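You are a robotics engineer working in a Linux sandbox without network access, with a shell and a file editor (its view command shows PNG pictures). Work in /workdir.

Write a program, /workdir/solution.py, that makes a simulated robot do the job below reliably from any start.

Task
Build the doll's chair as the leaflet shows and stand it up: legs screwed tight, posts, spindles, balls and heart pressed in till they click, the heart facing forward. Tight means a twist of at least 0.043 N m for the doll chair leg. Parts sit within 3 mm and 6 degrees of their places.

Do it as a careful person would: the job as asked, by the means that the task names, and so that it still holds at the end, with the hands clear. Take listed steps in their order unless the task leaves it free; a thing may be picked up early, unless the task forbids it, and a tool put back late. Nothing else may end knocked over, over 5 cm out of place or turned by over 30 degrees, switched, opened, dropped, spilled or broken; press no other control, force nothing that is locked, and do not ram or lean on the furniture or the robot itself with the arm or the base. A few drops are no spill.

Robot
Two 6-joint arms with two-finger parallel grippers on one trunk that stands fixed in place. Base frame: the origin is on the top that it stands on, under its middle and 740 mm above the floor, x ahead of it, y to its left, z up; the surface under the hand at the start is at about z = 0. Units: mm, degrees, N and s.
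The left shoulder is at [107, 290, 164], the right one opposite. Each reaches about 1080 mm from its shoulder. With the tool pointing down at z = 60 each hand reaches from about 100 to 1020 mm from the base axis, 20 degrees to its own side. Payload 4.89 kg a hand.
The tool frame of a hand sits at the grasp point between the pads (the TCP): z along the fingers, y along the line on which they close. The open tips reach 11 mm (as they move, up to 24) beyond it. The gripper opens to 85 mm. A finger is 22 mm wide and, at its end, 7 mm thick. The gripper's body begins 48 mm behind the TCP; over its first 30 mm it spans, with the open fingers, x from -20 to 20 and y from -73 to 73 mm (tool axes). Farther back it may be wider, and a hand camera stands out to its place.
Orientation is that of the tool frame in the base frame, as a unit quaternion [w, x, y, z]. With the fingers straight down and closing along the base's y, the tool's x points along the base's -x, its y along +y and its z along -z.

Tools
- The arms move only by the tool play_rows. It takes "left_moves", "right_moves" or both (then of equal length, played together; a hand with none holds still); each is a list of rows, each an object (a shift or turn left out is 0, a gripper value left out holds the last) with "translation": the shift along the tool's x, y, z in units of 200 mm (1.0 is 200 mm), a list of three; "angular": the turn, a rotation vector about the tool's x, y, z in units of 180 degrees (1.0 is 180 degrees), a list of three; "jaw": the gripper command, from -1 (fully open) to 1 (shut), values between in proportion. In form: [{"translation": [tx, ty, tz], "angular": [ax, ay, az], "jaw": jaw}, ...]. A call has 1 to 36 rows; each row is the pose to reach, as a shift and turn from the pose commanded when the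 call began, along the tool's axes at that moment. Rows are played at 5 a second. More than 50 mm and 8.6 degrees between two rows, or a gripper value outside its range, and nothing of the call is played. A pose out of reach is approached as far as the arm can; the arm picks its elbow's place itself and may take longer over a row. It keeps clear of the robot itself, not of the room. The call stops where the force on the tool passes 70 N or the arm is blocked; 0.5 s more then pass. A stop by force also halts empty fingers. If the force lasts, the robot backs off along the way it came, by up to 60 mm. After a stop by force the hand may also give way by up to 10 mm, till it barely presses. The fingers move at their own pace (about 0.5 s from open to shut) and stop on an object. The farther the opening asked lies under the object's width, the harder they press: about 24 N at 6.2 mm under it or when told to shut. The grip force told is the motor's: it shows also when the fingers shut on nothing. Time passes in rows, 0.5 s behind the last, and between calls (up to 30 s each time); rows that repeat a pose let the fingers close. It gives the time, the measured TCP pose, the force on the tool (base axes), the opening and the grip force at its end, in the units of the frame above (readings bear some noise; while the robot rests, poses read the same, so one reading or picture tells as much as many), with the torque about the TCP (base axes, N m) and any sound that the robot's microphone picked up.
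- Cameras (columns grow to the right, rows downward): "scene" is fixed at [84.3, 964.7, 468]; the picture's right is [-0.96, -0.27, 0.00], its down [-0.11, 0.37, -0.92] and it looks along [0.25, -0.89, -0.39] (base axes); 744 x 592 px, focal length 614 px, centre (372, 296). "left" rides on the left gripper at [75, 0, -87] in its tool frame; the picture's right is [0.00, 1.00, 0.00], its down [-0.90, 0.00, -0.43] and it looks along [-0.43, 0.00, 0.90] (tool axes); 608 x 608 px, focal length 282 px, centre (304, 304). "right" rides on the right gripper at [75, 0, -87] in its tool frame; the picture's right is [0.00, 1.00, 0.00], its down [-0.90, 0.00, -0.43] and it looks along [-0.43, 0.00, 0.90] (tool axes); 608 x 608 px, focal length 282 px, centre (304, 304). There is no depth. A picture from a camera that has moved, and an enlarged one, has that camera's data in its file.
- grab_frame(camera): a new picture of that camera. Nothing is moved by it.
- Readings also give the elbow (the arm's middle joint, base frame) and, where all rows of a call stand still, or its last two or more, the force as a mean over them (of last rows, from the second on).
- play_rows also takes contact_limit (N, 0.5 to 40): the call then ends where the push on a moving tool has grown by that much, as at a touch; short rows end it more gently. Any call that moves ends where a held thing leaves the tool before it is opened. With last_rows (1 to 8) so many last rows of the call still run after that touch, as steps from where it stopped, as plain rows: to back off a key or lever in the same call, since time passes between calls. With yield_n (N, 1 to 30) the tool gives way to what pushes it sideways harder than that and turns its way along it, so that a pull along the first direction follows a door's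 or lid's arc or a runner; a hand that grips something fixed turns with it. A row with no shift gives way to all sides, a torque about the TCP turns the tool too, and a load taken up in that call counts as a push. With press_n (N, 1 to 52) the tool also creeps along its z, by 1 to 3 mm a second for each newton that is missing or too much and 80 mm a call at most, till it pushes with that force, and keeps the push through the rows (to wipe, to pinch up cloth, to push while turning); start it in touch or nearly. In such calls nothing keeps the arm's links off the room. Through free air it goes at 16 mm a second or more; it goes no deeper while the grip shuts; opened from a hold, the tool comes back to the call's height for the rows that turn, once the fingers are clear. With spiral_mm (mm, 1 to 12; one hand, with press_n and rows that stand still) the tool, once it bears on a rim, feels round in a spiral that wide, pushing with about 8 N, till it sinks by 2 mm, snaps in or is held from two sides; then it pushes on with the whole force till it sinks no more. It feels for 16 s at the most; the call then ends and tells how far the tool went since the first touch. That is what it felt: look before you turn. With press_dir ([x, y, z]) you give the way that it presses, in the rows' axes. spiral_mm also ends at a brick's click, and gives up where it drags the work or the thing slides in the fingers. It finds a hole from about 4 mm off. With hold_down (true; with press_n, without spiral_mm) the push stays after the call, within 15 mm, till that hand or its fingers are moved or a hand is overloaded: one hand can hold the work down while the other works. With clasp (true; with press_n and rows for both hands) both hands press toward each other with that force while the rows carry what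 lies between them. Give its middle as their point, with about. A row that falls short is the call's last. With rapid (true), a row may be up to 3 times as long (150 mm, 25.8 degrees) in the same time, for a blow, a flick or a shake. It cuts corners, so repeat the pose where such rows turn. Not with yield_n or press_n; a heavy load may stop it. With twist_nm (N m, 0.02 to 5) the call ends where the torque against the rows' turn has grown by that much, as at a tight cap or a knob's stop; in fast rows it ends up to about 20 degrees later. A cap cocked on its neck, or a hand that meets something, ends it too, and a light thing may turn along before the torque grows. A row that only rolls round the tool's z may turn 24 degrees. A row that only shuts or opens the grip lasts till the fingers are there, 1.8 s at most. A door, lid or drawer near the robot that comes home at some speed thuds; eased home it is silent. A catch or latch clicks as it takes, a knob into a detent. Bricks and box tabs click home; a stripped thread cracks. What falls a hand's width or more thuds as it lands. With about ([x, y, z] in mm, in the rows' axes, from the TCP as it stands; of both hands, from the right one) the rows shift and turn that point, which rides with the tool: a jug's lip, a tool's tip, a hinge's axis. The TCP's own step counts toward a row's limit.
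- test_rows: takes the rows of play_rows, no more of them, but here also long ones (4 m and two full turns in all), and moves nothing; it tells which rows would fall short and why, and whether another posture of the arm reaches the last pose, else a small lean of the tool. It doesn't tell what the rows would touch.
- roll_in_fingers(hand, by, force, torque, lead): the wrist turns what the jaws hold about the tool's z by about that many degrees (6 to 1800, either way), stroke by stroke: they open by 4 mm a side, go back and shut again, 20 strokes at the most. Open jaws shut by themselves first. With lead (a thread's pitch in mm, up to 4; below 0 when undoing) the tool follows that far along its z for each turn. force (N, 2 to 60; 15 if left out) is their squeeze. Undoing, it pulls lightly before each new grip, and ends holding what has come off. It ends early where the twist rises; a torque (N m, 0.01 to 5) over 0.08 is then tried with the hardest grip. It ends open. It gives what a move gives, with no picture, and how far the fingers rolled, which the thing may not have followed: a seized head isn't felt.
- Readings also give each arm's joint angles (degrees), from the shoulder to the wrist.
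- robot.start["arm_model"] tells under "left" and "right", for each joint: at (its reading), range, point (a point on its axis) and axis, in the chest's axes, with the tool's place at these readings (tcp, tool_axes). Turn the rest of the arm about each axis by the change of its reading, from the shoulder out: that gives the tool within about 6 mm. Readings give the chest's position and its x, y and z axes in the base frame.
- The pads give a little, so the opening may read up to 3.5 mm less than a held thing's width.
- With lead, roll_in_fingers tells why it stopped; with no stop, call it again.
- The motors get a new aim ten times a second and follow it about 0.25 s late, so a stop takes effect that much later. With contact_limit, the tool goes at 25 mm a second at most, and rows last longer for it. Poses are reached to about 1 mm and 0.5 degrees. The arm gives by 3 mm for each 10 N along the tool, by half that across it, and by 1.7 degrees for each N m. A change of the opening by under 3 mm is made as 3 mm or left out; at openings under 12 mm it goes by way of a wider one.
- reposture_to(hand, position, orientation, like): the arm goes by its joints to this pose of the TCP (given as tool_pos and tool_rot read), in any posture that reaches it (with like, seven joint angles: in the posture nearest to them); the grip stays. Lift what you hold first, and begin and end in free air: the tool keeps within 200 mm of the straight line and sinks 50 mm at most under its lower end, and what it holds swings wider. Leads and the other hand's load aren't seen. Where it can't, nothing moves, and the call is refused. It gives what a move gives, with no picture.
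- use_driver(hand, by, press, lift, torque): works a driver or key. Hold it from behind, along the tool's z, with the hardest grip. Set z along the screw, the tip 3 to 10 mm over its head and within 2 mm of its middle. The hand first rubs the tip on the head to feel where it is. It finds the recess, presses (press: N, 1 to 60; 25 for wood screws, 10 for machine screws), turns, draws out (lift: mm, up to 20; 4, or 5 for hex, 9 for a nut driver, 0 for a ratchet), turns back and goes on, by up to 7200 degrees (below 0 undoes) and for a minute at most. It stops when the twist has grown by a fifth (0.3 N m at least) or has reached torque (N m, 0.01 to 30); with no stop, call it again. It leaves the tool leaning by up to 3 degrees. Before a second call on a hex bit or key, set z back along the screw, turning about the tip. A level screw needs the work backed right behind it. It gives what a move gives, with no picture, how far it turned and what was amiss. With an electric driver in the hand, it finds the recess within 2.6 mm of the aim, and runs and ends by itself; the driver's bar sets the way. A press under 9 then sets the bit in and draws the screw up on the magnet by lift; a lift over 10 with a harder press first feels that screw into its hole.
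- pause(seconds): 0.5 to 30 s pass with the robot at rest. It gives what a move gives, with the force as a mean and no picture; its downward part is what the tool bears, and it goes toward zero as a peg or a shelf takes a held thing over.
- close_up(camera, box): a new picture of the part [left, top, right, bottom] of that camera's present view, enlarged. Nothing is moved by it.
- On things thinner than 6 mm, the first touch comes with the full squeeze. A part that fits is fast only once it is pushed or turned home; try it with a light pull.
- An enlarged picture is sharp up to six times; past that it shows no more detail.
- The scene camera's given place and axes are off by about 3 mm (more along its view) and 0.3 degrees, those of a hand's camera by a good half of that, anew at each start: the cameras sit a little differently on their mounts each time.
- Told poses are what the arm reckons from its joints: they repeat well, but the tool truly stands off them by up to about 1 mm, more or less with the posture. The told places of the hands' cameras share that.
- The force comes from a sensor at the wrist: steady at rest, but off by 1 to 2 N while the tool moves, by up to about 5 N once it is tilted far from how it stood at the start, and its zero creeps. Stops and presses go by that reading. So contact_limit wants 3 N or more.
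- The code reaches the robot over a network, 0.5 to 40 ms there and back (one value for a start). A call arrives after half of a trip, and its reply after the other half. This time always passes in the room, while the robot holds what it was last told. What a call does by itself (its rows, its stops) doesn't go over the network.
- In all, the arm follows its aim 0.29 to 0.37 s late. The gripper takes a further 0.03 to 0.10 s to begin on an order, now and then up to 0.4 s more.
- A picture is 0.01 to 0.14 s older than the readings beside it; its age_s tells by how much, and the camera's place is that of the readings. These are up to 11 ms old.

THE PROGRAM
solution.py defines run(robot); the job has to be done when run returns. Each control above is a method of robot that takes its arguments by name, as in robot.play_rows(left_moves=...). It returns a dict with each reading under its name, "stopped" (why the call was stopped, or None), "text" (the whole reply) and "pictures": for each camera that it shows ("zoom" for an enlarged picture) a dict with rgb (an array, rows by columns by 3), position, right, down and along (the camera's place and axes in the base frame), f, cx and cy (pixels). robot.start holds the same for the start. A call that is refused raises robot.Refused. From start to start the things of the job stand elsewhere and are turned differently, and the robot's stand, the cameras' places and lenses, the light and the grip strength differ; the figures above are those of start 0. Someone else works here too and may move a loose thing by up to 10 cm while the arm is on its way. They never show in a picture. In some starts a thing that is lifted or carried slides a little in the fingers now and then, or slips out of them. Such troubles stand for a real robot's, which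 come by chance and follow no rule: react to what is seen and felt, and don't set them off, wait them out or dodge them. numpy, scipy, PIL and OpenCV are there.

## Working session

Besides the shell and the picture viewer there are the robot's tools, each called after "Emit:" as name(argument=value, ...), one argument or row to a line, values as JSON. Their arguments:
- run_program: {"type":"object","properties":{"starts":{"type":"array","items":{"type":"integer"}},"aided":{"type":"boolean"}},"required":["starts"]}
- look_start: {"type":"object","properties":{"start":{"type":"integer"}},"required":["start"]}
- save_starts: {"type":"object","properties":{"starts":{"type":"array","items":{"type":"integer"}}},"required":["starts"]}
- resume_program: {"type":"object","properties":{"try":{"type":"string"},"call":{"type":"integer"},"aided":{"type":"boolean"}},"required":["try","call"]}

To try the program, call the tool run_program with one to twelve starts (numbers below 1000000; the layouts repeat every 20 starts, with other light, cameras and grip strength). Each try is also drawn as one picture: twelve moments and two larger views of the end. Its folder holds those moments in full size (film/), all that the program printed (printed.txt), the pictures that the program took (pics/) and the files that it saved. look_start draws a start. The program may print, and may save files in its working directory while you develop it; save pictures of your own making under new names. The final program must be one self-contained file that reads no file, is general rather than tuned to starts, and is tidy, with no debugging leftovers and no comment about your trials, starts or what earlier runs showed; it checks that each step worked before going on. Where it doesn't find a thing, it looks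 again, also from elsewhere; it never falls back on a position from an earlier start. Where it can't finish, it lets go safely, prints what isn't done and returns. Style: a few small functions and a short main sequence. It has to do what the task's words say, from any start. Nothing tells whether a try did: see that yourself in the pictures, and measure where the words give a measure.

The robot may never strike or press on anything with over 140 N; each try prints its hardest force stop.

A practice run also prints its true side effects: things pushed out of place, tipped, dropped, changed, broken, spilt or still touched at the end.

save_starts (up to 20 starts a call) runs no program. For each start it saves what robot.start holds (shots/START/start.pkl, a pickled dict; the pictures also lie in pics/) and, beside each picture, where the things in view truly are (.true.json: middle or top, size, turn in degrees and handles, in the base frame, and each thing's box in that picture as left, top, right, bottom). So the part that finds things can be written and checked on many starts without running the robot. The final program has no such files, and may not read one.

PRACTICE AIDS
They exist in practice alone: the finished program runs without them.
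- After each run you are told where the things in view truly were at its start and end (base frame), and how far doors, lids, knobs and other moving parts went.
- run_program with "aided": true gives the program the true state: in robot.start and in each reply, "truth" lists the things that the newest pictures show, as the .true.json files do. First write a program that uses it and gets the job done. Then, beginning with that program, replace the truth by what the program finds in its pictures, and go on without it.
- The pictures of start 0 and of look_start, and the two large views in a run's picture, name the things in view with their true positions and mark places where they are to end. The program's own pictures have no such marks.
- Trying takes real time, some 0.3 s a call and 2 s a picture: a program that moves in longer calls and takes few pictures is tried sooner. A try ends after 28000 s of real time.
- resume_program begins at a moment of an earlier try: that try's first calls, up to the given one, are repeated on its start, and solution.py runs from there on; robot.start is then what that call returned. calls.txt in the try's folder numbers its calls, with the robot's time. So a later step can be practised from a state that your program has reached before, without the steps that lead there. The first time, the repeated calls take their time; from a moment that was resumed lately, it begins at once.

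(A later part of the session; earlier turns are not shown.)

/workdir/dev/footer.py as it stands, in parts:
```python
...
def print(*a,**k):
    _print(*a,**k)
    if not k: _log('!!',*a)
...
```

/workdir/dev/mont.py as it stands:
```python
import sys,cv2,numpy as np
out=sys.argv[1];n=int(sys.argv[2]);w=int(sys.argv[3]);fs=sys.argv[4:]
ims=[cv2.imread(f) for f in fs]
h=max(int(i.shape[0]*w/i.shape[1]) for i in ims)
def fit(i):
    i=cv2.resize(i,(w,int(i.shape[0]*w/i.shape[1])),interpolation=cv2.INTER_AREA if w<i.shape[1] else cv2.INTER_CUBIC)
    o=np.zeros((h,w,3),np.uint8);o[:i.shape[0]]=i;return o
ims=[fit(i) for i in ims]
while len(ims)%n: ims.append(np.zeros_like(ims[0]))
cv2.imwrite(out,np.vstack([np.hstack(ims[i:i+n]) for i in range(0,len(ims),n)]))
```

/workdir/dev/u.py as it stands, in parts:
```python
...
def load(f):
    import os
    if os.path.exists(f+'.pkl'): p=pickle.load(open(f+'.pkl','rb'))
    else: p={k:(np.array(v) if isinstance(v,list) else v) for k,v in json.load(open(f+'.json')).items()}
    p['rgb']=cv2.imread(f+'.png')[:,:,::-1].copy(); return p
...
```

Emit:
resume_program(
  try="028_start77",
  call=338,
  aided=true,
)

```text
start 77: the program ran to its end; ended at 1646 s after 578 calls; force stops 0; side effects: none; picture: runs/035_start77/film.png
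truly, at the start (base frame, mm): doll chair seat middle [359.0, 68.0, 9.0], turned 92.0 degrees; chair top rail middle [167.0, 38.0, 14.0], turned -155.0 degrees; doll chair leg middle [163.0, 279.0, 65.0], turned -77.0 degrees; doll chair leg middle [176.0, 221.0, 65.0], turned -77.0 degrees; doll chair leg middle [222.0, 293.0, 65.0], turned -77.0 degrees; doll chair leg middle [235.0, 234.0, 65.0], turned -77.0 degrees; chair back post middle [399.0, -113.0, 81.0], turned 114.0 degrees; chair back post middle [436.0, -195.0, 81.0], turned 114.0 degrees; chair spindle middle [417.0, -154.0, 79.0], turned 114.0 degrees; chair spindle middle [344.0, -113.0, 79.0], turned 114.0 degrees; chair spindle middle [363.0, -154.0, 79.0], turned 114.0 degrees; chair spindle middle [381.0, -195.0, 79.0], turned 114.0 degrees; chair spindle middle [399.0, -236.0, 79.0], turned 114.0 degrees; chair ball finial middle [202.0, 369.0, 13.0], turned -97.0 degrees; chair ball finial middle [470.0, -7.0, 13.0], turned -52.0 degrees; wooden heart middle [369.0, 176.0, 19.0], turned -157.0 degrees
truly, at the end (base frame, mm): doll chair seat middle [329.0, 6.0, 109.0], turned 51.0 degrees; chair top rail middle [167.0, 38.0, 14.0], turned -155.0 degrees; doll chair leg middle [340.0, 68.0, 55.0], turned -128.0 degrees; doll chair leg middle [331.0, -67.0, 55.0], turned -129.0 degrees; doll chair leg middle [401.0, 18.0, 55.0], turned -134.0 degrees; doll chair leg middle [271.0, -17.0, 55.0], turned -114.0 degrees; chair back post middle [246.0, -8.0, 179.0], turned 141.0 degrees; chair back post middle [326.0, 90.0, 179.0], turned 71.0 degrees; chair spindle middle [260.0, 8.0, 177.0], turned -54.0 degrees; chair spindle middle [299.0, 57.0, 177.0], turned 52.0 degrees; chair spindle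 middle [286.0, 41.0, 177.0], turned 83.0 degrees; chair spindle middle [273.0, 25.0, 177.0], turned -98.0 degrees; chair spindle middle [444.0, -278.0, 15.0], turned -115.0 degrees; chair ball finial middle [202.0, 369.0, 13.0], turned -97.0 degrees; chair ball finial middle [470.0, -7.0, 13.0], turned -52.0 degrees; wooden heart middle [369.0, 176.0, 19.0], turned -157.0 degrees
Trouble: the post did not click.
Trouble: the spindle did not find its hole.
Trouble: the spindle did not find its hole.
Trouble: the right arm was stopped: stopped in row 14 (right hand): the arm was blocked; the commanded pose is now the measured one.
Trouble: the spindle is not where it was.
Trouble: the spindle is not where it was.
Stopped: 3 tries in a row failed. Not done: spindle, top rail, ball, ball, heart.
```

```bash
cd /workdir && grep -v 'confirm . \(ball\|top rail\|heart\)\|ends ball' runs/035_start77/log.txt | cut -c1-200
```

```text
[2|659] DONE 4 real 2s
[2|659] grip 0s right post [ 433.7 -194.5   10. ] lean 0
[5|671]  sight take r post  s=0.39 d=[-2.3 -1.9  0. ] r=[ 0.  0. -0.] at [ 436.4 -195.8   10. ] err=[ 0.4 -0.8 -0. ] dyaw=0.0 tilt=0
[11|682]  sight chair r seat  s=0.71 d=[-0.1 -2.4  0. ] r=[0.  0.  0.4] at [321.8  13.4 109. ] err=[ 0.8 -0.6  0. ] dyaw=0.4 tilt=0
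[13|686]  sight line_up r seat  s=0.82 d=[-0.   0.3  0. ] r=[ 0.  0. -0.] at [321.6  13.5 109. ] err=[ 0.6 -0.5  0. ] dyaw=0.4 tilt=0
[14|686]  sight load r post  s=0.36 d=[ 1.1 -0.   0. ] r=[-0. -0. -0.] at [333.7  86.5 132.1] err=[ 0.  -0.5  0.1] dyaw=0.0 tilt=1
[18|692]  sight load r post  s=0.27 d=[-0.3  0.3 -0. ] r=[-0. -0. -0.] at [329.2  87.8 120.9] err=[ 0.5 -0.1 -0.1] dyaw=0.0 tilt=1
[21|696]  in after 3 calls, off [-0.2 -0.1  5. ]
[28|705] !! Trouble: the post did not click.
[65|792] survey 110s 239 post [319  97]; seat [321  14]; leg  [195 259]; spin [ 395 -165]; spin [ 363 -155]; spin [ 382 -196]; spin [ 417 -155]; post [ 399 -114]; spin [ 344 -115]; spin [ 401 -237]; k
[65|792] grip 0s left post [319.2  97.2 108. ] lean 0
[67|795]  sight take l post  s=0.40 d=[-0.1  0.3  0. ] r=[ 0.  0. -0.] at [319.1  97.6 108. ] err=[ 0.1 -0.4 -1. ] dyaw=0.0 tilt=0
[72|802]     ['press', '_p'] ['heard: snap']
[75|807] DONE 5 real 167s
[75|807] grip 0s right post [ 398.5 -113.9   10. ] lean 40
[78|816]  sight take r post  s=0.44 d=[-1.   0.5  0. ] r=[0. 0. 0.] at [ 399.5 -113.3   10. ] err=[ 0.5 -0.3 -0. ] dyaw=0.0 tilt=0
[85|829]  sight line_up r seat  s=0.86 d=[-0.3 -0.3  0. ] r=[0. 0. 0.] at [321.5  13.2 109. ] err=[ 0.5 -0.8  0. ] dyaw=0.4 tilt=0
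[86|829]  sight load r post  s=0.44 d=[ 1.  -0.1 -0. ] r=[ 0. -0.  0.] at [252.2 -12.9 132.4] err=[ 0.3 -0.7 -0.6] dyaw=0.0 tilt=0
[90|834]  sight load r post  s=0.33 d=[-0.2 -0.4  0. ] r=[0. 0. 0.] at [249.6  -9.3 121.3] err=[-0.3 -0.1  0.3] dyaw=0.0 tilt=0
[94|839]  in after 4 calls, off [-0.1  0.5  5.2]
[95|839]     ['press', '_p'] ['heard: snap']
[98|844] DONE 6 real 197s
[98|844] grip 0s right spindle [ 417.5 -154.7   10. ] lean 0
[100|848]  sight take r spindle  s=0.40 d=[-0.6  0.2 -0. ] r=[ 0.  0. -0.] at [ 418.1 -154.5   10. ] err=[ 1.1 -0.5 -0. ] dyaw=0.0 tilt=0
[106|862]  sight chair r seat  s=0.52 d=[ 0.3 -0.6  0. ] r=[ 0.   0.  -0.3] at [322.1  13.  109. ] err=[ 1.1 -1.   0. ] dyaw=0.1 tilt=0
[108|866]  sight line_up r seat  s=0.83 d=[0.  0.2 0. ] r=[ 0.  0. -0.] at [321.9  13.2 109. ] err=[ 0.9 -0.8  0. ] dyaw=0.1 tilt=0
[109|866]  sight load r spindle  s=0.48 d=[ 0.6 -0.5 -0. ] r=[-0. -0.  0.] at [282.1  -8.3 132.6] err=[ 0.1 -0.3 -0.4] dyaw=0.0 tilt=0
[113|871]  sight load r spindle  s=0.46 d=[-0.2 -0.   0. ] r=[-0.  0.  0.] at [263.4   7.1 120.9] err=[ 0.3 -0.9 -0.1] dyaw=0.0 tilt=0
[116|875]  in after 3 calls, off [-0.2 -0.3  4.8]
[117|875]     ['press', '_p'] ['heard: snap']
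[120|880] DONE 7 real 226s
[120|880] grip 0s right spindle [ 400.6 -237.    10. ] lean 0
[122|885]  sight take r spindle  s=0.46 d=[-0.6 -0.1  0. ] r=[ 0.  0. -0.] at [ 400.  -236.7   10. ] err=[ 1.  -0.7 -0. ] dyaw=0.0 tilt=0
[128|897]  sight chair r seat  s=0.50 d=[ 0.1 -0.3  0. ] r=[0.  0.  0.1] at [322.2  13.1 109. ] err=[ 0.2 -0.9  0. ] dyaw=0.2 tilt=0
[130|901]  sight line_up r seat  s=0.78 d=[0.  0.3 0. ] r=[0. 0. 0.] at [322.1  13.3 109. ] err=[ 1.1 -0.7  0. ] dyaw=0.2 tilt=0
[131|901]  sight load r spindle  s=0.22 d=[-9.7 -1.1  0. ] r=[0. 0. 0.] at [290.2   2.  138.8] err=[-4.8 -6.3 20.8] dyaw=0.0 tilt=1
[135|905]  sight load r spindle  s=0.23 d=[8.  2.5 0.1] r=[-0. -0.  0.] at [279.7  28.4 121.7] err=[ 2.8  6.9 -2.3] dyaw=0.0 tilt=2
[235|1025] !! Trouble: the spindle did not find its hole.
[270|1100] survey 118s 177 spin [ -14 -258]; seat [331   6]; leg  [197 259]; spin [ 395 -165]; spin [ 382 -196]; spin [ 363 -155]; spin [ 344 -115]; knob [456 271]; top  [168  39]; ball [202 369]; bal
[273|1109]  sight chair r seat  s=0.57 d=[-0.6 -0.3  0. ] r=[ 0.   0.  -0.3] at [330.7   5.8 109. ] err=[ 0.7 -0.2  0. ] dyaw=0.0 tilt=0
[275|1113]  sight line_up r seat  s=0.82 d=[-0.2  0.   0. ] r=[0. 0. 0.] at [330.5   5.7 109. ] err=[ 0.5 -0.3  0. ] dyaw=0.0 tilt=0
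[276|1113]  sight load r spindle NONE s=0.10 d=[-3.4  1.9 -0. ] r=[ 0.  0. -0.] at [299.6  -1.7 132. ] err=[-2.3  3.5 -0. ] dyaw=0.0 tilt=8
[280|1118]  sight load r spindle NONE s=0.12 d=[ 4.9 -2.3  0. ] r=[ 0.  0. -0.] at [290.3  18.3 121. ] err=[ 6.4  7.6 -0. ] dyaw=0.0 tilt=8
[377|1227] !! Trouble: the spindle did not find its hole.
[415|1316]  sight confirm r spindle NONE s=0.11 d=[  7.2 -10.7   4.2] r=[0. 0. 0.] at [ 550.7 -503.3    9. ] err=[ 141.6 -225.3   53.5] dyaw=0.0 tilt=101
[424|1329]  lying spindle [ 386.6 -241.3   26.9] [0.83, -0.54, -0.16] err=[-0.3 -0.5  1.1] dyaw=0.0 tilt=101
[434|1363] survey 144s 196 seat [329   7]; leg  [195 259]; spin [ 395 -165]; spin [ 363 -154]; spin [ 381 -196]; spin [ 345 -113]; knob [456 271]; spin [ 387 -241]; top  [168  38]; ball [203 369]; bal
[434|1363] grip 0s right spindle [ 380.6 -195.7   10. ] lean 0
[436|1368]  sight take r spindle  s=0.37 d=[-0.3  0.8  0. ] r=[0. 0. 0.] at [ 381.4 -195.5   10. ] err=[ 0.4 -0.5 -0. ] dyaw=0.0 tilt=0
[442|1381]  sight chair r seat  s=0.51 d=[-0.5 -0.5  0. ] r=[ 0.   0.  -0.2] at [328.9   5.8 109. ] err=[ 0.9 -0.2  0. ] dyaw=-0.3 tilt=0
[444|1385]  sight line_up r seat  s=0.83 d=[-0.1  0.1  0. ] r=[0. 0. 0.] at [328.8   5.8 109. ] err=[ 0.8 -0.2  0. ] dyaw=-0.3 tilt=0
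[445|1385]  sight load r spindle  s=0.52 d=[-0.1 -1.  -0. ] r=[0. 0. 0.] at [303.   -0.2 131.5] err=[ 0.8 -0.1  0.5] dyaw=0.0 tilt=0
[449|1390]  sight load r spindle  s=0.43 d=[-0.  -0.2 -0. ] r=[-0. -0.  0.] at [284.   14.5 121. ] err=[ 0.8 -0.4 -0. ] dyaw=0.0 tilt=0
[452|1394]  in after 3 calls, off [ 0.  -0.6  5. ]
[453|1394]     ['press', '_p'] ['heard: snap']
[456|1400] DONE 8 real 811s
[456|1400] grip 0s right spindle [ 363.  -154.3   10. ] lean 0
[458|1403]  sight take r spindle  s=0.37 d=[-0.4 -0.2  0. ] r=[0. 0. 0.] at [ 363.2 -154.7   10. ] err=[ 0.2 -0.7 -0. ] dyaw=0.0 tilt=0
[464|1414]  sight chair r seat  s=0.55 d=[ 0.5 -0.3  0. ] r=[ 0.  0. -0.] at [329.3   6.  109. ] err=[ 0.3 -0.   0. ] dyaw=-0.3 tilt=0
[466|1418]  sight line_up r seat  s=0.83 d=[-0.   0.4  0. ] r=[ 0.  0. -0.] at [329.    6.2 109. ] err=[0.  0.2 0. ] dyaw=-0.3 tilt=0
[467|1418]  sight load r spindle  s=0.43 d=[0.1 0.2 0. ] r=[-0. -0. -0.] at [315.5  16.8 131.9] err=[ 0.3  0.  -0.1] dyaw=0.0 tilt=0
[471|1423]  sight load r spindle  s=0.43 d=[ 0.1 -0.  -0. ] r=[-0. -0. -0.] at [297.8  31.3 121. ] err=[ 0.5 -0.4 -0. ] dyaw=0.0 tilt=0
[474|1428]  in after 3 calls, off [-0.4  0.1  4.6]
[475|1428]     ['press', '_p'] ['heard: snap']
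[478|1433] DONE 9 real 847s
[478|1433] grip 0s right spindle [ 345.5 -112.8   10. ] lean 0
[480|1437]  sight take r spindle  s=0.43 d=[-0.5  1.1  0. ] r=[0. 0. 0.] at [ 344.7 -113.7   10. ] err=[ 0.7 -0.7 -0. ] dyaw=0.0 tilt=0
[486|1448]  sight chair r seat  s=0.52 d=[-0.1 -0.3  0. ] r=[0.  0.  0.1] at [329.2   6.  109. ] err=[ 0.2 -0.   0. ] dyaw=-0.2 tilt=0
[488|1453]  sight line_up r seat  s=0.85 d=[-0.1  0.1  0. ] r=[0. 0. 0.] at [329.1   5.9 109. ] err=[ 0.1 -0.1  0. ] dyaw=-0.2 tilt=0
[489|1453]  sight load r spindle  s=0.49 d=[0.7 0.1 0. ] r=[ 0. -0.  0.] at [329.2  33.1 132.1] err=[ 0.2 -0.5  0.1] dyaw=0.0 tilt=0
[493|1458]  sight load r spindle  s=0.43 d=[ 0.2 -0.3 -0. ] r=[-0. -0.  0.] at [310.8  47.2 121. ] err=[ 0.9 -0.4 -0. ] dyaw=0.0 tilt=0
[496|1462]  in after 3 calls, off [-0.4 -0.3  5.4]
[497|1462]     ['press', '_p'] ['heard: snap']
[500|1467] DONE 10 real 887s
[500|1467] grip 0s right spindle [ 386.6 -241.3   26.9] lean 36
[501|1472] !! Trouble: the right arm was stopped: stopped in row 14 (right hand): the arm was blocked; the commanded pose is now the measured one.
[537|1551] survey 113s 182 seat [329   6]; leg  [195 259]; spin [ 341 -357]; spin [ 363 -332]; knob [456 271]; top  [167  39]; ball [470  -7]; ball [203 368]; hear [370 175]
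[537|1551] grip 0s right spindle [ 363.4 -332.1   10. ] lean 0
[539|1556]  sight take r spindle NONE s=0.14 d=[-0.7 11.4  0. ] r=[ 0.  0. -0.] at [ 372.9 -325.7   10. ] err=[-71.1 -47.7  64. ] dyaw=0.0 tilt=101
[539|1556] !! Trouble: the spindle is not where it was.
[575|1636] survey 119s 146 seat [329   6]; leg  [197 259]; spin [ 341 -358]; spin [ 364 -333]; knob [456 271]; top  [168  38]; ball [470  -7]; ball [203 368]; hear [369 176]
[575|1636] grip 0s right spindle [ 363.5 -333.    10. ] lean 0
[577|1642]  sight take r spindle NONE s=0.16 d=[-11.1   1.   -0. ] r=[ 0.  0. -0.] at [ 367.3 -322.6   10. ] err=[-76.7 -44.6  64. ] dyaw=0.0 tilt=101
[577|1642] !! Trouble: the spindle is not where it was.
[577|1642] !! Stopped: 3 tries in a row failed. Not done: spindle, top rail, ball, ball, heart.
```

```bash
cd /workdir && dev/mv 035_start77 121 160 | cut -c1-260; echo ...; dev/mv 035_start77 226 236 | cut -c1-260;  dev/mv 035_start77 376 384 | cut -c1-260; dev/mv 035_start77 499 503 | cut -c1-300
```

```text
[121|885.1] r travel<take p=[401.6,-236.0,189.1] q6=43.2 F=[-0.2,-0.4,-0.9] T=[0.05,-0.01,0.01] w=22.4 g=0.0 
[123|886.2] r take<pick p=[401.1,-236.9,182.7] q6=43.1 F=[0.0,0.1,-0.7] T=[-0.01,0.01,0.0] w=22.4 g=0.0 
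[124|889.5] r take<pick {6} p=[399.0,-236.9,128.4] q6=43.1 F=[0.3,-0.2,-0.6] T=[0.03,0.05,0.0] w=22.4 g=0.1 
[125|890.5] r grasp<take p=[399.0,-237.0,128.4] q6=42.8 F=[0.4,-0.1,-0.4] T=[0.06,0.06,0.0] w=8.2 g=34.9 
[126|891.9] r pick<fit p=[398.8,-237.2,153.9] q6=42.8 F=[-0.2,-0.2,-0.3] T=[0.03,-0.02,-0.02] w=7.1 g=35.2 held err=[ 0.8 0.1 25.5] dyaw=0.0 tilt=0
[127|896.8] r travel<line_up p=[294.3,8.1,389.9] q6=-5.3 F=[0.2,0.3,-0.9] T=[-0.03,0.04,0.01] w=7.1 g=34.9 held err=[-0.1 1. 25.5] dyaw=0.0 tilt=0
[129|900.9] r line_up<fit p=[295.8,8.7,257.2] q6=-5.4 F=[0.2,0.0,16.4] T=[0.06,0.05,-0.01] w=7.1 g=35.5 held err=[ 0.6 1.9 20.8] dyaw=0.0 tilt=1
[132|902.2] r feel_length<line_up p=[276.9,21.9,251.2] q6=-2.6 F=[0.5,-0.5,17.0] T=[0.06,-0.05,0.01] w=7.1 g=34.7 held err=[-0.2 0.3 13.5] dyaw=0.0 tilt=1
[133|903.5] r touch<feel_length {3} p=[276.6,21.5,248.4] q6=-2.6 F=[-0.2,-0.4,-0.9] T=[0.06,-0.02,-0.02] w=7.5 g=34.9 STOP held err=[ 0.5 -0.1 9.7] dyaw=0.0 tilt=1
[134|904.7] r feel_length<line_up p=[276.0,21.2,252.1] q6=-2.5 F=[-0.1,-0.2,-0.7] T=[0.05,-0.01,-0.02] w=7.5 g=34.5 held err=[-0.4 -0.8 -2.3] dyaw=0.0 tilt=2
[136|906.1] r settle<feel_in p=[268.1,31.1,251.2] q6=-1.0 F=[-0.3,-0.5,-0.5] T=[0.07,-0.04,0.0] w=7.5 g=34.9 held err=[ 0.3 3.2 -2.4] dyaw=0.0 tilt=5
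[137|907.3] r settle<feel_in p=[268.1,31.0,251.2] q6=-1.0 F=[0.0,-0.7,-0.3] T=[0.1,0.0,0.0] w=7.5 g=34.4 held err=[ 0.3 4.1 -2.4] dyaw=0.0 tilt=5
[138|908.9] r touch<feel_in {3} p=[267.9,30.7,246.2] q6=-0.9 F=[0.6,-0.3,0.1] T=[0.03,-0.03,0.0] w=7.5 g=35.0 STOP held err=[ 0.1 3.7 -2.4] dyaw=0.0 tilt=6
[139|909.8] r feel_in<feel_in p=[267.7,31.0,251.6] q6=-1.0 F=[0.0,0.0,-1.1] T=[-0.01,0.01,-0.01] w=7.5 g=34.9 held err=[-0.1 4.1 -2. ] dyaw=0.0 tilt=6
[140|911.0] r settle<feel_in p=[268.4,31.9,251.2] q6=-1.0 F=[-0.1,-0.3,-0.7] T=[0.04,0.0,0.0] w=7.5 g=35.1 held err=[ 0.6 4. -2.4] dyaw=0.0 tilt=6
[141|912.5] r touch<feel_in {3} p=[268.1,32.5,246.2] q6=-0.9 F=[0.2,-0.2,-0.1] T=[0.04,0.02,0.0] w=7.5 g=35.2 STOP held err=[ 0.3 3.6 -2.4] dyaw=0.0 tilt=6
[142|913.3] r feel_in<feel_in p=[268.2,32.3,251.5] q6=-0.9 F=[0.2,0.0,-1.0] T=[0.01,0.04,-0.01] w=7.5 g=35.1 held err=[ 0.4 3.4 -2.1] dyaw=0.0 tilt=6
[143|914.5] r settle<feel_in p=[268.8,31.6,251.6] q6=-1.0 F=[-0.5,-0.1,-0.8] T=[0.01,-0.06,-0.01] w=7.5 g=34.6 held err=[-0. 3.7 -2. ] dyaw=0.0 tilt=6
[144|916.0] r touch<feel_in {3} p=[269.0,31.8,246.2] q6=-1.0 F=[0.5,-0.1,0.0] T=[0.08,0.01,0.0] w=7.5 g=35.2 STOP held err=[ 0.2 3.9 -2.4] dyaw=0.0 tilt=6
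[145|916.8] r feel_in<feel_in p=[269.7,32.5,251.7] q6=-1.0 F=[0.0,-0.4,-0.7] T=[0.06,0.01,-0.02] w=7.5 g=34.5 held err=[ 0.9 3.6 -1.9] dyaw=0.0 tilt=6
[146|918.1] r settle<feel_in p=[268.9,30.5,250.5] q6=-1.1 F=[-0.3,-0.1,-0.9] T=[0.02,-0.03,-0.01] w=7.5 g=34.6 held err=[ 0.1 3.6 -2.1] dyaw=0.0 tilt=6
[147|919.6] r touch<feel_in {3} p=[268.9,30.3,246.3] q6=-1.1 F=[-0.1,-0.1,-0.2] T=[0.02,-0.05,0.0] w=7.5 g=34.9 STOP held err=[ 0.1 4.4 -2.3] dyaw=0.0 tilt=6
[148|920.4] r feel_in<feel_in p=[268.9,31.7,251.1] q6=-1.0 F=[-0.3,-0.4,-1.1] T=[0.06,-0.04,0.0] w=7.5 g=35.2 held err=[ 1.1 3.8 -2.5] dyaw=0.0 tilt=6
[149|921.6] r settle<feel_in p=[267.5,31.3,251.0] q6=-0.9 F=[0.0,-0.5,-1.1] T=[0.08,0.0,-0.01] w=7.5 g=34.6 held err=[ 0.7 4.4 -2.6] dyaw=0.0 tilt=6
[150|923.1] r touch<feel_in {3} p=[267.4,31.3,246.3] q6=-0.9 F=[0.2,-0.1,0.2] T=[0.01,0.03,0.0] w=7.5 g=35.1 STOP held err=[ 0.6 4.4 -2.3] dyaw=0.0 tilt=6
[151|923.9] r feel_in<feel_in p=[266.8,30.6,251.4] q6=-0.9 F=[-0.1,-0.4,-0.7] T=[0.07,0.0,0.0] w=7.5 g=34.3 held err=[ 1. 3.7 -2.2] dyaw=0.0 tilt=6
[152|925.1] r settle<feel_in p=[267.7,29.9,251.1] q6=-1.0 F=[-0.2,-0.6,-0.5] T=[0.09,-0.02,-0.01] w=7.5 g=35.4 held err=[ 0.9 4. -2.5] dyaw=0.0 tilt=6
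[153|926.6] r touch<feel_in {3} p=[267.9,30.6,246.2] q6=-1.0 F=[-0.2,-0.1,-0.1] T=[0.0,-0.02,0.0] w=7.5 g=35.1 STOP held err=[ 0.1 3.7 -2.4] dyaw=0.0 tilt=6
[154|927.4] r feel_in<feel_in p=[268.9,30.1,251.4] q6=-1.1 F=[0.5,-0.2,-1.1] T=[0.03,0.09,-0.01] w=7.5 g=34.9 held err=[ 1.1 4.2 -2.2] dyaw=0.0 tilt=6
[155|928.7] r settle<feel_in p=[266.1,29.6,251.2] q6=-0.9 F=[0.3,-0.1,-0.7] T=[0.02,0.05,0.0] w=7.5 g=34.7 held err=[ 0.3 3.7 -2.4] dyaw=0.0 tilt=6
[156|929.9] r settle<feel_in p=[267.7,29.8,251.2] q6=-1.0 F=[0.1,-0.3,-0.6] T=[0.05,0.02,-0.01] w=7.5 g=35.0 held err=[ 0.9 3.9 -2.4] dyaw=0.0 tilt=6
[157|931.4] r touch<feel_in {3} p=[267.5,29.7,246.2] q6=-1.0 F=[-0.2,0.0,0.3] T=[-0.01,-0.02,0.0] w=7.5 g=34.4 STOP held err=[ 0.7 3.8 -2.4] dyaw=0.0 tilt=6
[158|932.2] r feel_in<feel_in p=[266.5,30.5,251.3] q6=-0.9 F=[-0.1,-0.5,-0.5] T=[0.07,0.0,0.0] w=7.5 g=35.7 held err=[ 0.7 4.6 -2.3] dyaw=0.0 tilt=6
[159|933.5] r settle<feel_in p=[268.1,32.0,251.1] q6=-0.9 F=[0.0,-0.3,-0.5] T=[0.05,0.01,0.0] w=7.5 g=34.9 held err=[ 0.3 4.1 -2.5] dyaw=0.0 tilt=6
[160|934.7] r settle<feel_in p=[266.7,31.9,251.2] q6=-0.8 F=[0.2,-0.3,-0.9] T=[0.04,0.03,0.0] w=7.5 g=34.5 held err=[ 0.9 4. -2.4] dyaw=0.0 tilt=6
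...
[226|1013.8] r settle<feel_in p=[270.6,33.9,250.9] q6=-1.0 F=[-0.6,0.2,-0.8] T=[-0.01,-0.08,-0.01] w=7.5 g=34.8 held err=[ 0.8 5. -2.7] dyaw=0.0 tilt=8
[227|1015.0] r settle<feel_in p=[271.4,33.2,250.8] q6=-1.1 F=[-0.3,0.4,-1.0] T=[-0.04,-0.04,-0.02] w=7.5 g=34.6 held err=[ 1.6 4.3 -2.8] dyaw=0.0 tilt=8
[228|1016.6] r touch<feel_in {3} p=[271.4,33.3,245.9] q6=-1.1 F=[-0.2,0.4,-0.2] T=[-0.06,-0.01,0.0] w=7.5 g=34.8 STOP held err=[ 1.6 5.4 -2.7] dyaw=0.0 tilt=8
[229|1017.4] r feel_in<feel_in p=[271.3,33.0,251.4] q6=-1.1 F=[-0.4,0.0,-0.7] T=[0.01,-0.04,-0.01] w=7.5 g=34.8 held err=[ 1.5 5.1 -2.2] dyaw=0.0 tilt=8
[230|1018.7] r settle<feel_in p=[264.8,29.5,250.9] q6=-0.8 F=[0.0,-0.2,-0.8] T=[0.04,0.03,0.0] w=7.5 g=34.8 held err=[ 1. 4.6 -2.7] dyaw=0.0 tilt=8
[231|1020.2] r touch<feel_in {3} p=[264.8,29.5,245.9] q6=-0.8 F=[0.1,0.5,-0.2] T=[-0.06,0.03,0.0] w=7.5 g=34.9 STOP held err=[ 1. 4.6 -2.7] dyaw=0.0 tilt=8
[232|1021.0] r feel_in<feel_in p=[265.4,30.5,251.2] q6=-0.8 F=[-0.4,-0.1,-1.0] T=[0.01,-0.05,-0.01] w=7.5 g=34.5 held err=[ 1.6 4.6 -2.4] dyaw=0.0 tilt=8
[233|1022.3] r settle<feel_in p=[267.0,27.8,250.9] q6=-1.1 F=[-0.4,0.2,-0.3] T=[-0.01,-0.03,0.0] w=7.5 g=34.6 held err=[ 1.2 4.9 -2.7] dyaw=0.0 tilt=8
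[234|1023.8] r touch<feel_in {3} p=[266.8,28.0,245.7] q6=-1.1 F=[0.1,0.2,-0.3] T=[-0.04,0.03,0.0] w=7.5 g=34.8 STOP held err=[ 1. 5.1 -2.9] dyaw=0.0 tilt=8
[235|1024.7] r feel_in<feel_in p=[266.8,28.0,250.7] q6=-1.1 F=[-0.2,0.3,-0.8] T=[-0.03,-0.01,-0.01] w=7.5 g=34.9 held err=[ 1. 5.1 -2.9] dyaw=0.0 tilt=8
[236|1028.7] r travel<look_round p=[280.9,-159.2,430.9] q6=26.1 F=[-0.4,0.4,-0.7] T=[-0.05,-0.04,-0.01] w=7.5 g=34.5 held err=[ 4.6 1.9 -2.7] dyaw=0.0 tilt=8
[376|1226.1] r touch<feel_in {3} p=[278.1,21.7,247.8] q6=-2.8 F=[0.5,0.5,-1.0] T=[-0.06,0.04,0.0] w=7.5 g=35.2 STOP held err=[1.3 4.8 0.2] dyaw=0.0 tilt=7
[377|1226.9] r feel_in<feel_in p=[278.1,21.7,250.5] q6=-2.8 F=[0.7,0.4,-1.4] T=[-0.05,0.1,0.01] w=7.5 g=34.7 held err=[1.3 4.8 0.9] dyaw=0.0 tilt=7
[378|1232.6] r travel<put_back p=[399.3,-238.9,164.9] q6=42.5 F=[0.5,0.4,-1.1] T=[-0.06,0.07,0.01] w=7.5 g=34.4 held err=[ 5.5 -0.2 0.3] dyaw=0.0 tilt=7
[379|1235.2] r touch<put_back {3} p=[399.7,-239.1,149.4] q6=42.5 F=[0.6,0.5,-0.5] T=[-0.06,0.09,0.02] w=7.5 g=35.1 STOP held err=[ 4.9 -0.4 -0.2] dyaw=0.0 tilt=7
[380|1236.2] r release<let_go p=[399.7,-239.1,149.3] q6=42.5 F=[0.6,0.8,-1.0] T=[-0.11,0.09,0.02] w=23.1 g=0.0 
[381|1237.4] r let_go<put_back p=[398.7,-238.4,204.8] q6=42.6 F=[0.6,0.7,-1.6] T=[-0.1,0.08,0.0] w=23.1 g=0.2 
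[382|1240.7] r travel<look_round p=[280.0,-159.5,429.4] q6=26.7 F=[0.4,0.4,-1.1] T=[-0.05,0.05,0.0] w=23.1 g=0.1 
[499|1466.2] r release<let_go p=[298.4,56.4,226.4] q6=-1.8 F=[0.8,0.2,-1.1] T=[-0.04,0.13,0.02] w=18.4 g=0.0 
[500|1467.4] r let_go<fit p=[298.4,56.3,281.6] q6=-1.8 F=[1.0,0.8,-0.9] T=[-0.13,0.15,0.0] w=18.4 g=0.0 
[501|1471.8] r travel<take p=[517.8,-199.3,125.8] q6=5.0 F=[0.6,1.2,-0.4] T=[-0.19,0.14,0.13] w=22.4 g=0.0 the right wrist leant on something,up to 47 N | hardest press of base,trunk or arm so far: 46
[502|1475.6] r travel<look_round p=[280.3,-159.7,430.0] q6=26.8 F=[1.1,0.8,-1.5] T=[-0.11,0.18,0.01] w=22.4 g=0.0 hardest press of base,trunk or arm so far: 46 N | stops so far: 1 
```

```bash
cd /workdir/runs/035_start77 && python3 ../../dev/mont.py ../../dev/m.jpg 4 400 o0122.jpg o0131.jpg o0135.jpg o0276.jpg o0280.jpg o0445.jpg o0128.jpg o0539.jpg
```

```text
(no output)
```

View /workdir/dev/m.jpg

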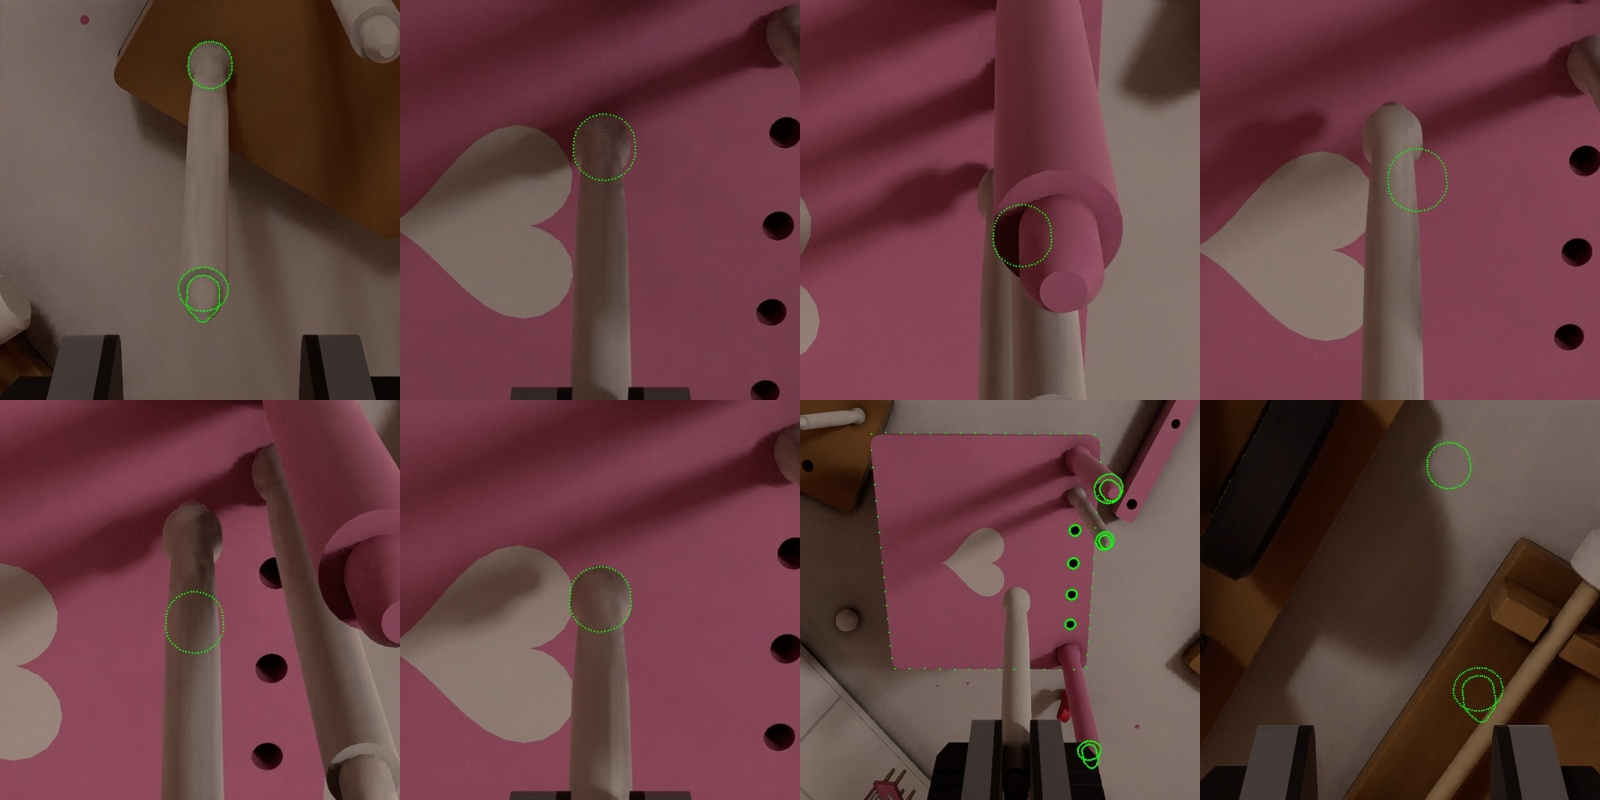

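```bash
cd /workdir/dev && cat lib.py sv.py t17.py; grep '^\[501' ../runs/035_start77/moves.txt; ls ../runs/035_start77/film; ls ../runs/035_start77/*.pkl | grep -v '/[zo]0'; cat > t20.py <<'EOF'
import glob,pickle,numpy as np
for f in sorted(glob.glob('/workdir/runs/02[5-8]*/survey*.pkl'))+sorted(glob.glob('/workdir/runs/035*/survey*.pkl')):
    c,_=pickle.load(open(f,'rb'))
    m=c[(c[:,0]>450)&(c[:,2]>60)]
    if len(m): print(f[14:],len(m),'maxx',m[m[:,0].argmax()].round(),'maxz',m[m[:,2].argmax()].round())
EOF
python3 t20.py
```

```text
import glob,sys,pickle,time
sys.path.insert(0,'/workdir/dev')
import u
exec(''.join(open(f).read() for f in sorted(glob.glob('/workdir/src/*.py'))))
np.set_printoptions(precision=2,suppress=True,linewidth=200)
def P(f): 
    d=u.load(f); p=Picture(d,np.eye(4)); p.d=d; return p
# offline survey harness
from t5 import *
import os,re
def pics(run,a,b):
    """survey pictures (first of each lookout) taken between two calls"""
    ns=[int(re.match(r'\[(\d+)',l)[1]) for l in open(f'/workdir/runs/{run}/moves.txt') if 'travel<look_round' in l]
    ps=[P(f'/workdir/runs/{run}/z{n+k:04d}') for n in ns if a<=n<=b for k in (1,2) if os.path.exists(f'/workdir/runs/{run}/z{n+k:04d}.pkl')]
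    st=glob.glob(f'/workdir/runs/{run}/state*.pkl')
    if st and a>50:
        arms=pickle.load(open(st[0],'rb'))['arms']
        for p in ps: p.camera=p.told@arms[p.d['hand']=='right'][1]
    return ps
def truth(ps,key):
    return sorted({(tuple(t['centre']),t['tilt']) for p in ps for t in p.d['truth'] or [] if key in t['name']})
from sv import *
def state(f,i=0):
    d=pickle.load(open('/workdir/runs/'+f,'rb')); shop=world(i); shop.parts=[]
    K={k.name:k for k in [SEAT,LEG,POST,SPINDLE,RAIL,BALL,HEART,*HOLDERS]}
    for n,f in d['parts']:
        if n=='seat': shop.seat.frame=f; shop.parts.append(shop.seat)
        else: shop.parts.append(Part(K[n],f))
    shop.seat.fitted=PLAN[:d['n']]; shop.clutter=d['clutter']
    for a,(aim,c) in zip(shop.arms,d['arms']): a.correction=c
    return shop
if __name__=='__main__':
    shop=state('030_start52/state0116.pkl'); t=time.time(); (arm,part,f,g),way=choose_drag(shop)
    print(time.time()-t,arm.name,origin(f),f[:3,2],origin(g),g[:3,2],way[-1]@inv(g))
[501|1471.8] r travel<take  p=[517.8, -199.3, 125.8] q6=5.0 F=[0.6, 1.2, -0.4] T=[-0.19, 0.14, 0.13] w=22.4 g=0.0 the right wrist leant on something, up to 47 N | hardest press of base, trunk or arm so far: 46 N | stops so far: 1 | stopped in row 14 (right hand): the arm was blocked; the commanded pose is now the measured one 
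00_658s.png
01_730s.png
02_771s.png
03_862s.png
04_909s.png
05_1008s.png
06_1083s.png
07_1200s.png
08_1296s.png
09_1441s.png
10_1530s.png
11_1646s.png
../runs/035_start77/state0002.pkl
../runs/035_start77/state0075.pkl
../runs/035_start77/state0098.pkl
../runs/035_start77/state0120.pkl
../runs/035_start77/state0456.pkl
../runs/035_start77/state0478.pkl
../runs/035_start77/state0500.pkl
../runs/035_start77/survey270.pkl
../runs/035_start77/survey434.pkl
../runs/035_start77/survey537.pkl
../runs/035_start77/survey575.pkl
../runs/035_start77/survey65.pkl
025_start1/survey22.pkl 470 maxx [638. 406. 111.   5.] maxz [598. 209. 209.   5.]
025_start1/survey246.pkl 949 maxx [640. 406. 110.   5.] maxz [598. 209. 209.   5.]
025_start1/survey270.pkl 1441 maxx [647. 416. 107.   5.] maxz [598. 209. 209.   5.]
025_start3/survey22.pkl 349 maxx [656. 329. 115.   5.] maxz [613. 100. 187.   5.]
025_start3/survey299.pkl 612 maxx [656. 329. 115.   5.] maxz [613. 100. 187.   5.]
025_start3/survey521.pkl 964 maxx [656. 330.  92.   5.] maxz [613. 100. 187.   5.]
025_start5/survey22.pkl 363 maxx [ 614. -454.  134.    5.] maxz [606. -91. 197.   5.]
025_start5/survey300.pkl 749 maxx [656. 380. 109.   5.] maxz [606. -91. 197.   5.]
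025_start5/survey535.pkl 1135 maxx [656. 380. 109.   5.] maxz [606. -91. 197.   5.]
026_start24/survey22.pkl 404 maxx [613. 333. 108.   5.] maxz [573. 225. 177.   5.]
026_start24/survey302.pkl 729 maxx [613. 333. 108.   5.] maxz [578.  95. 180.   5.]
026_start30/survey22.pkl 317 maxx [621. 255. 109.   5.] maxz [ 585. -171.  162.    5.]
026_start33/survey22.pkl 225 maxx [ 608. -352.  112.    5.] maxz [602. 153. 129.   5.]
026_start33/survey302.pkl 466 maxx [610. 346. 127.   5.] maxz [602. 153. 129.   5.]
026_start33/survey547.pkl 728 maxx [610. 346. 127.   5.] maxz [475. 128. 180.   5.]
026_start38/survey22.pkl 154 maxx [612. 219. 106.   5.] maxz [606.  30. 124.   5.]
026_start38/survey303.pkl 289 maxx [612. 219. 106.   5.] maxz [606.  30. 124.   5.]
026_start52/survey22.pkl 225 maxx [607. 301. 121.   5.] maxz [593. 197. 129.   5.]
026_start52/survey308.pkl 427 maxx [607. 301. 121.   5.] maxz [593.  90. 132.   5.]
026_start52/survey501.pkl 624 maxx [612. 190. 129.   5.] maxz [609. 182. 133.   5.]
026_start52/survey523.pkl 792 maxx [612. 190. 129.   5.] maxz [608. 201. 135.   5.]
026_start77/survey22.pkl 247 maxx [611. 200. 109.   5.] maxz [594.  -8. 133.   5.]
027_start30/survey28.pkl 189 maxx [589. 244.  82.   5.] maxz [ 564. -124.  133.    5.]
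027_start30/survey386.pkl 422 maxx [630.  24. 232.   5.] maxz [630.  24. 232.   5.]
028_start24/survey28.pkl 280 maxx [565. -25. 149.   5.] maxz [556. 164. 159.   5.]
028_start24/survey321.pkl 220 maxx [562.  78. 152.   5.] maxz [562.  78. 152.   5.]
028_start24/survey603.pkl 269 maxx [564. -23. 149.   5.] maxz [562.  53. 151.   5.]
028_start24/survey635.pkl 249 maxx [563.  82. 147.   5.] maxz [560. 255. 148.   5.]
028_start30/survey28.pkl 192 maxx [591. 254.  60.   5.] maxz [ 564. -123.  133.    5.]
028_start30/survey317.pkl 138 maxx [593. 248.  62.   5.] maxz [ 568. -117.  129.    5.]
028_start52/survey28.pkl 100 maxx [589. 252.  88.   5.] maxz [582. 111. 120.   5.]
028_start52/survey314.pkl 123 maxx [590. 201. 104.   5.] maxz [583.  96. 114.   5.]
028_start77/survey28.pkl 129 maxx [593.  77.  98.   5.] maxz [580. -20. 109.   5.]
028_start77/survey318.pkl 136 maxx [590.  16. 111.   5.] maxz [590.  16. 111.   5.]
035_start77/survey270.pkl 72 maxx [591.  16. 111.   5.] maxz [590.  11. 111.   5.]
035_start77/survey434.pkl 117 maxx [ 590. -510.   89.    5.] maxz [582. -23. 105.   5.]
035_start77/survey537.pkl 48 maxx [599.  -2.  92.   5.] maxz [599.  -2.  92.   5.]
035_start77/survey575.pkl 56 maxx [597. -31.  89.   5.] maxz [595. -20.  98.   5.]
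035_start77/survey65.pkl 118 maxx [587.  94. 102.   5.] maxz [584.  -5. 113.   5.]
```

```bash
cd /workdir && python3 dev/mont.py dev/m.jpg 2 740 shots/17/pics/*scene.png shots/3/pics/*scene.png runs/035_start77/film/10_1530s.png runs/035_start77/z0505.png 2>&1 | tail -1; ls shots/17/pics
```

```text
AttributeError: 'NoneType' object has no attribute 'shape'
000_left.json
000_left.png
000_left.true.json
000_right.json
000_right.png
000_right.true.json
000_scene.json
000_scene.png
000_scene.true.json
```

View /workdir/dev/m.jpg

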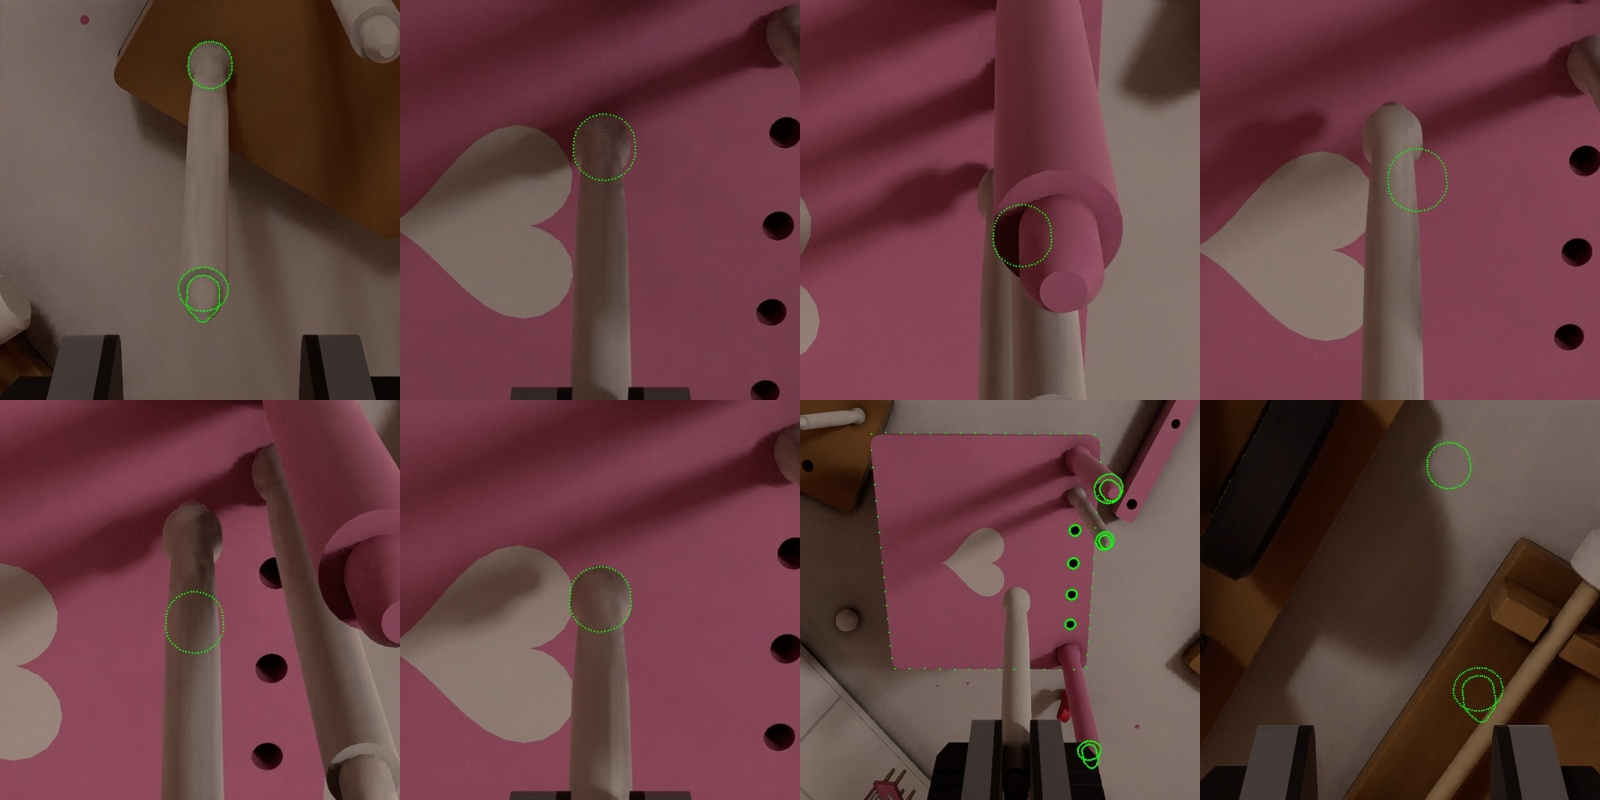

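```bash
cd /workdir && python3 dev/mont.py dev/m.jpg 4 480 $(for i in 17 3 0 10 4 12 7 15 1 2 5 6; do echo shots/$i/pics/000_scene.png; done) 2>&1 | tail -1; cd dev; cat t5.py | head -40; cat u.py
```

```text
# offline planning check on true layouts
from lib import *
import json
KN={'seat':SEAT,'leg':LEG,'post':POST,'spindle':SPINDLE,'rail':RAIL,'finial':BALL,'heart':HEART}
class Fake:
    def __init__(s,st): s.start=st
    def grab_frame(s,camera): return s.start
def world(i):
    st=pickle.load(open(f'/workdir/shots/{i}/start.pkl','rb')); shop=Shop(Fake(st)); T={}
    for f in glob.glob(f'/workdir/shots/{i}/pics/*.true.json'):
        for t in json.load(open(f))['things']: T[t['name'],tuple(t['centre'])]=t
    for t in T.values():
        k=KN.get(t['name'].split()[-1])
        if k is SEAT: shop.seat.frame=flat(at(t['centre'],0),t['yaw'])@UPTURNED; shop.parts.append(shop.seat)
        elif k: shop.parts.append(Part(k,flat(at(t['centre'],t['foot_top_z'][0]),t['yaw'])))
    L=np.array([origin(p.frame) for p in shop.parts if p.kind is LEG]); shop.parts.append(Part(HOLDERS[0],flat(at(L.mean(0),0),heading(L[1]-L[0]))))
    Q=np.array([origin(p.frame) for p in shop.parts if p.kind is POST]); shop.parts.append(Part(HOLDERS[1],flat(at(Q.mean(0),0),heading(Q[1]-Q[0]))@pose(-25*Y)))
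    for t in T.values():
        if t['name']=='chair leaflet': shop.clutter=carried(flat(at(t['centre'],0),t['yaw']),spheres(np.array([(x,y,(y+96)*265/193) for x in span(210,21) for y in span(96,12)]),5))
    for n in('left','right'): st[n+'_joint angles']=np.insert(PARKED+(n=='left'),2,0)
    return shop
if __name__=='__main__':
  for i in map(int,sys.argv[1:]):
    shop=world(i); t0=time.time(); out=[]
    for n,(kind,socket) in enumerate(PLAN):
        try:
            if n==4:
                stand,grip,lg=choose_stand(shop); out.append(f'| {origin(shop.seat.frame)[:2]}->{origin(stand)[:2]} {heading(stand[:,0]):.0f} room{stand_room(shop,stand,grip,shop.things(shop.seat)):.0f}|')
                shop.seat.frame=stand
            if not any(p.kind is kind for p in shop.parts): out.append('?')
            else:
                arm,part,_,g=choose_grip(shop,shop.parts); shop.parts.remove(part); out.append(f"{kind.name[0]}{arm.name[0].upper()}"+('' if g[2,2]<-.999 else f"{np.degrees(np.arccos(-g[2,2])):.0f}"))
        except Trouble as e: out.append(f'!!{e} {[origin(p.frame)[:2].tolist() for p in shop.parts if p.kind is kind]}')
        shop.seat.fitted.append((kind,socket))
    print(i,f'{time.time()-t0:.0f}s',*out,flush=True)
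import pickle,cv2,numpy as np,json
def load(f):
    import os
    if os.path.exists(f+'.pkl'): p=pickle.load(open(f+'.pkl','rb'))
    else: p={k:(np.array(v) if isinstance(v,list) else v) for k,v in json.load(open(f+'.json')).items()}
    p['rgb']=cv2.imread(f+'.png')[:,:,::-1].copy(); return p
def ray(p,u,v): return p['along']+p['right']*(u-p['cx'])/p['f']+p['down']*(v-p['cy'])/p['f']
def hit(p,u,v,z):
    d=ray(p,u,v); return p['position']+d*(z-p['position'][2])/d[2]
def proj(p,P):
    d=np.array(P,float)-p['position']; z=d@p['along']
    return np.stack([p['cx']+p['f']*(d@p['right'])/z,p['cy']+p['f']*(d@p['down'])/z],-1)
def plane(p,o,a,b,ra,rb,res):
    A=np.arange(ra[0],ra[1],res);Bb=np.arange(rb[0],rb[1],res)
    P=np.array(o,float)+A[None,:,None]*np.array(a,float)+Bb[:,None,None]*np.array(b,float)
    uv=(proj(p,P)-0.5).astype(np.float32)
    return cv2.remap(p['rgb'],uv[...,0],uv[...,1],cv2.INTER_LINEAR)
def grid(im,ra,rb,res,step=10,sg=1):
    im=im.copy()
    for a in range(int(np.ceil(ra[0]/step))*step,int(ra[1]),step):
        x=int((a-ra[0])/res); cv2.line(im,(x,0),(x,8),(0,255,0)); cv2.putText(im,str(a),(x,20),0,0.35,(0,255,0))
        for b in range(int(np.ceil(rb[0]/step))*step,int(rb[1]),step): cv2.circle(im,(x,int((b-rb[0])/res)),1,(0,255,255),-1)
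    for b in range(int(np.ceil(rb[0]/step))*step,int(rb[1]),step):
        y=int((b-rb[0])/res); cv2.line(im,(0,y),(8,y),(0,255,0)); cv2.putText(im,str(sg*b),(10,y+4),0,0.35,(0,255,0))
    return im
def darks(p,c,z,half=110,res=0.1,lo=15,hi=150):
    im=plane(p,[c[0],c[1],z],[1,0,0],[0,1,0],(-half,half),(-half,half),res).astype(np.float32)
    b=cv2.GaussianBlur(im[...,2],(0,0),1); bg=cv2.resize(cv2.medianBlur(cv2.resize(b,None,fx=.1,fy=.1,interpolation=cv2.INTER_AREA).astype(np.uint8),19),b.shape[::-1])
    n,l,st,cen=cv2.connectedComponentsWithStats((b<0.68*bg).astype(np.uint8))
    return [(np.array([c[0]-half+x*res,c[1]-half+y*res,z]),2*np.sqrt(s[4]/np.pi)*res) for (x,y),s in zip(cen,st) if lo<s[4]*res*res<hi and abs(s[2]-s[3])<0.15*s[2] and s[4]>0.7*s[2]*s[3]]
```

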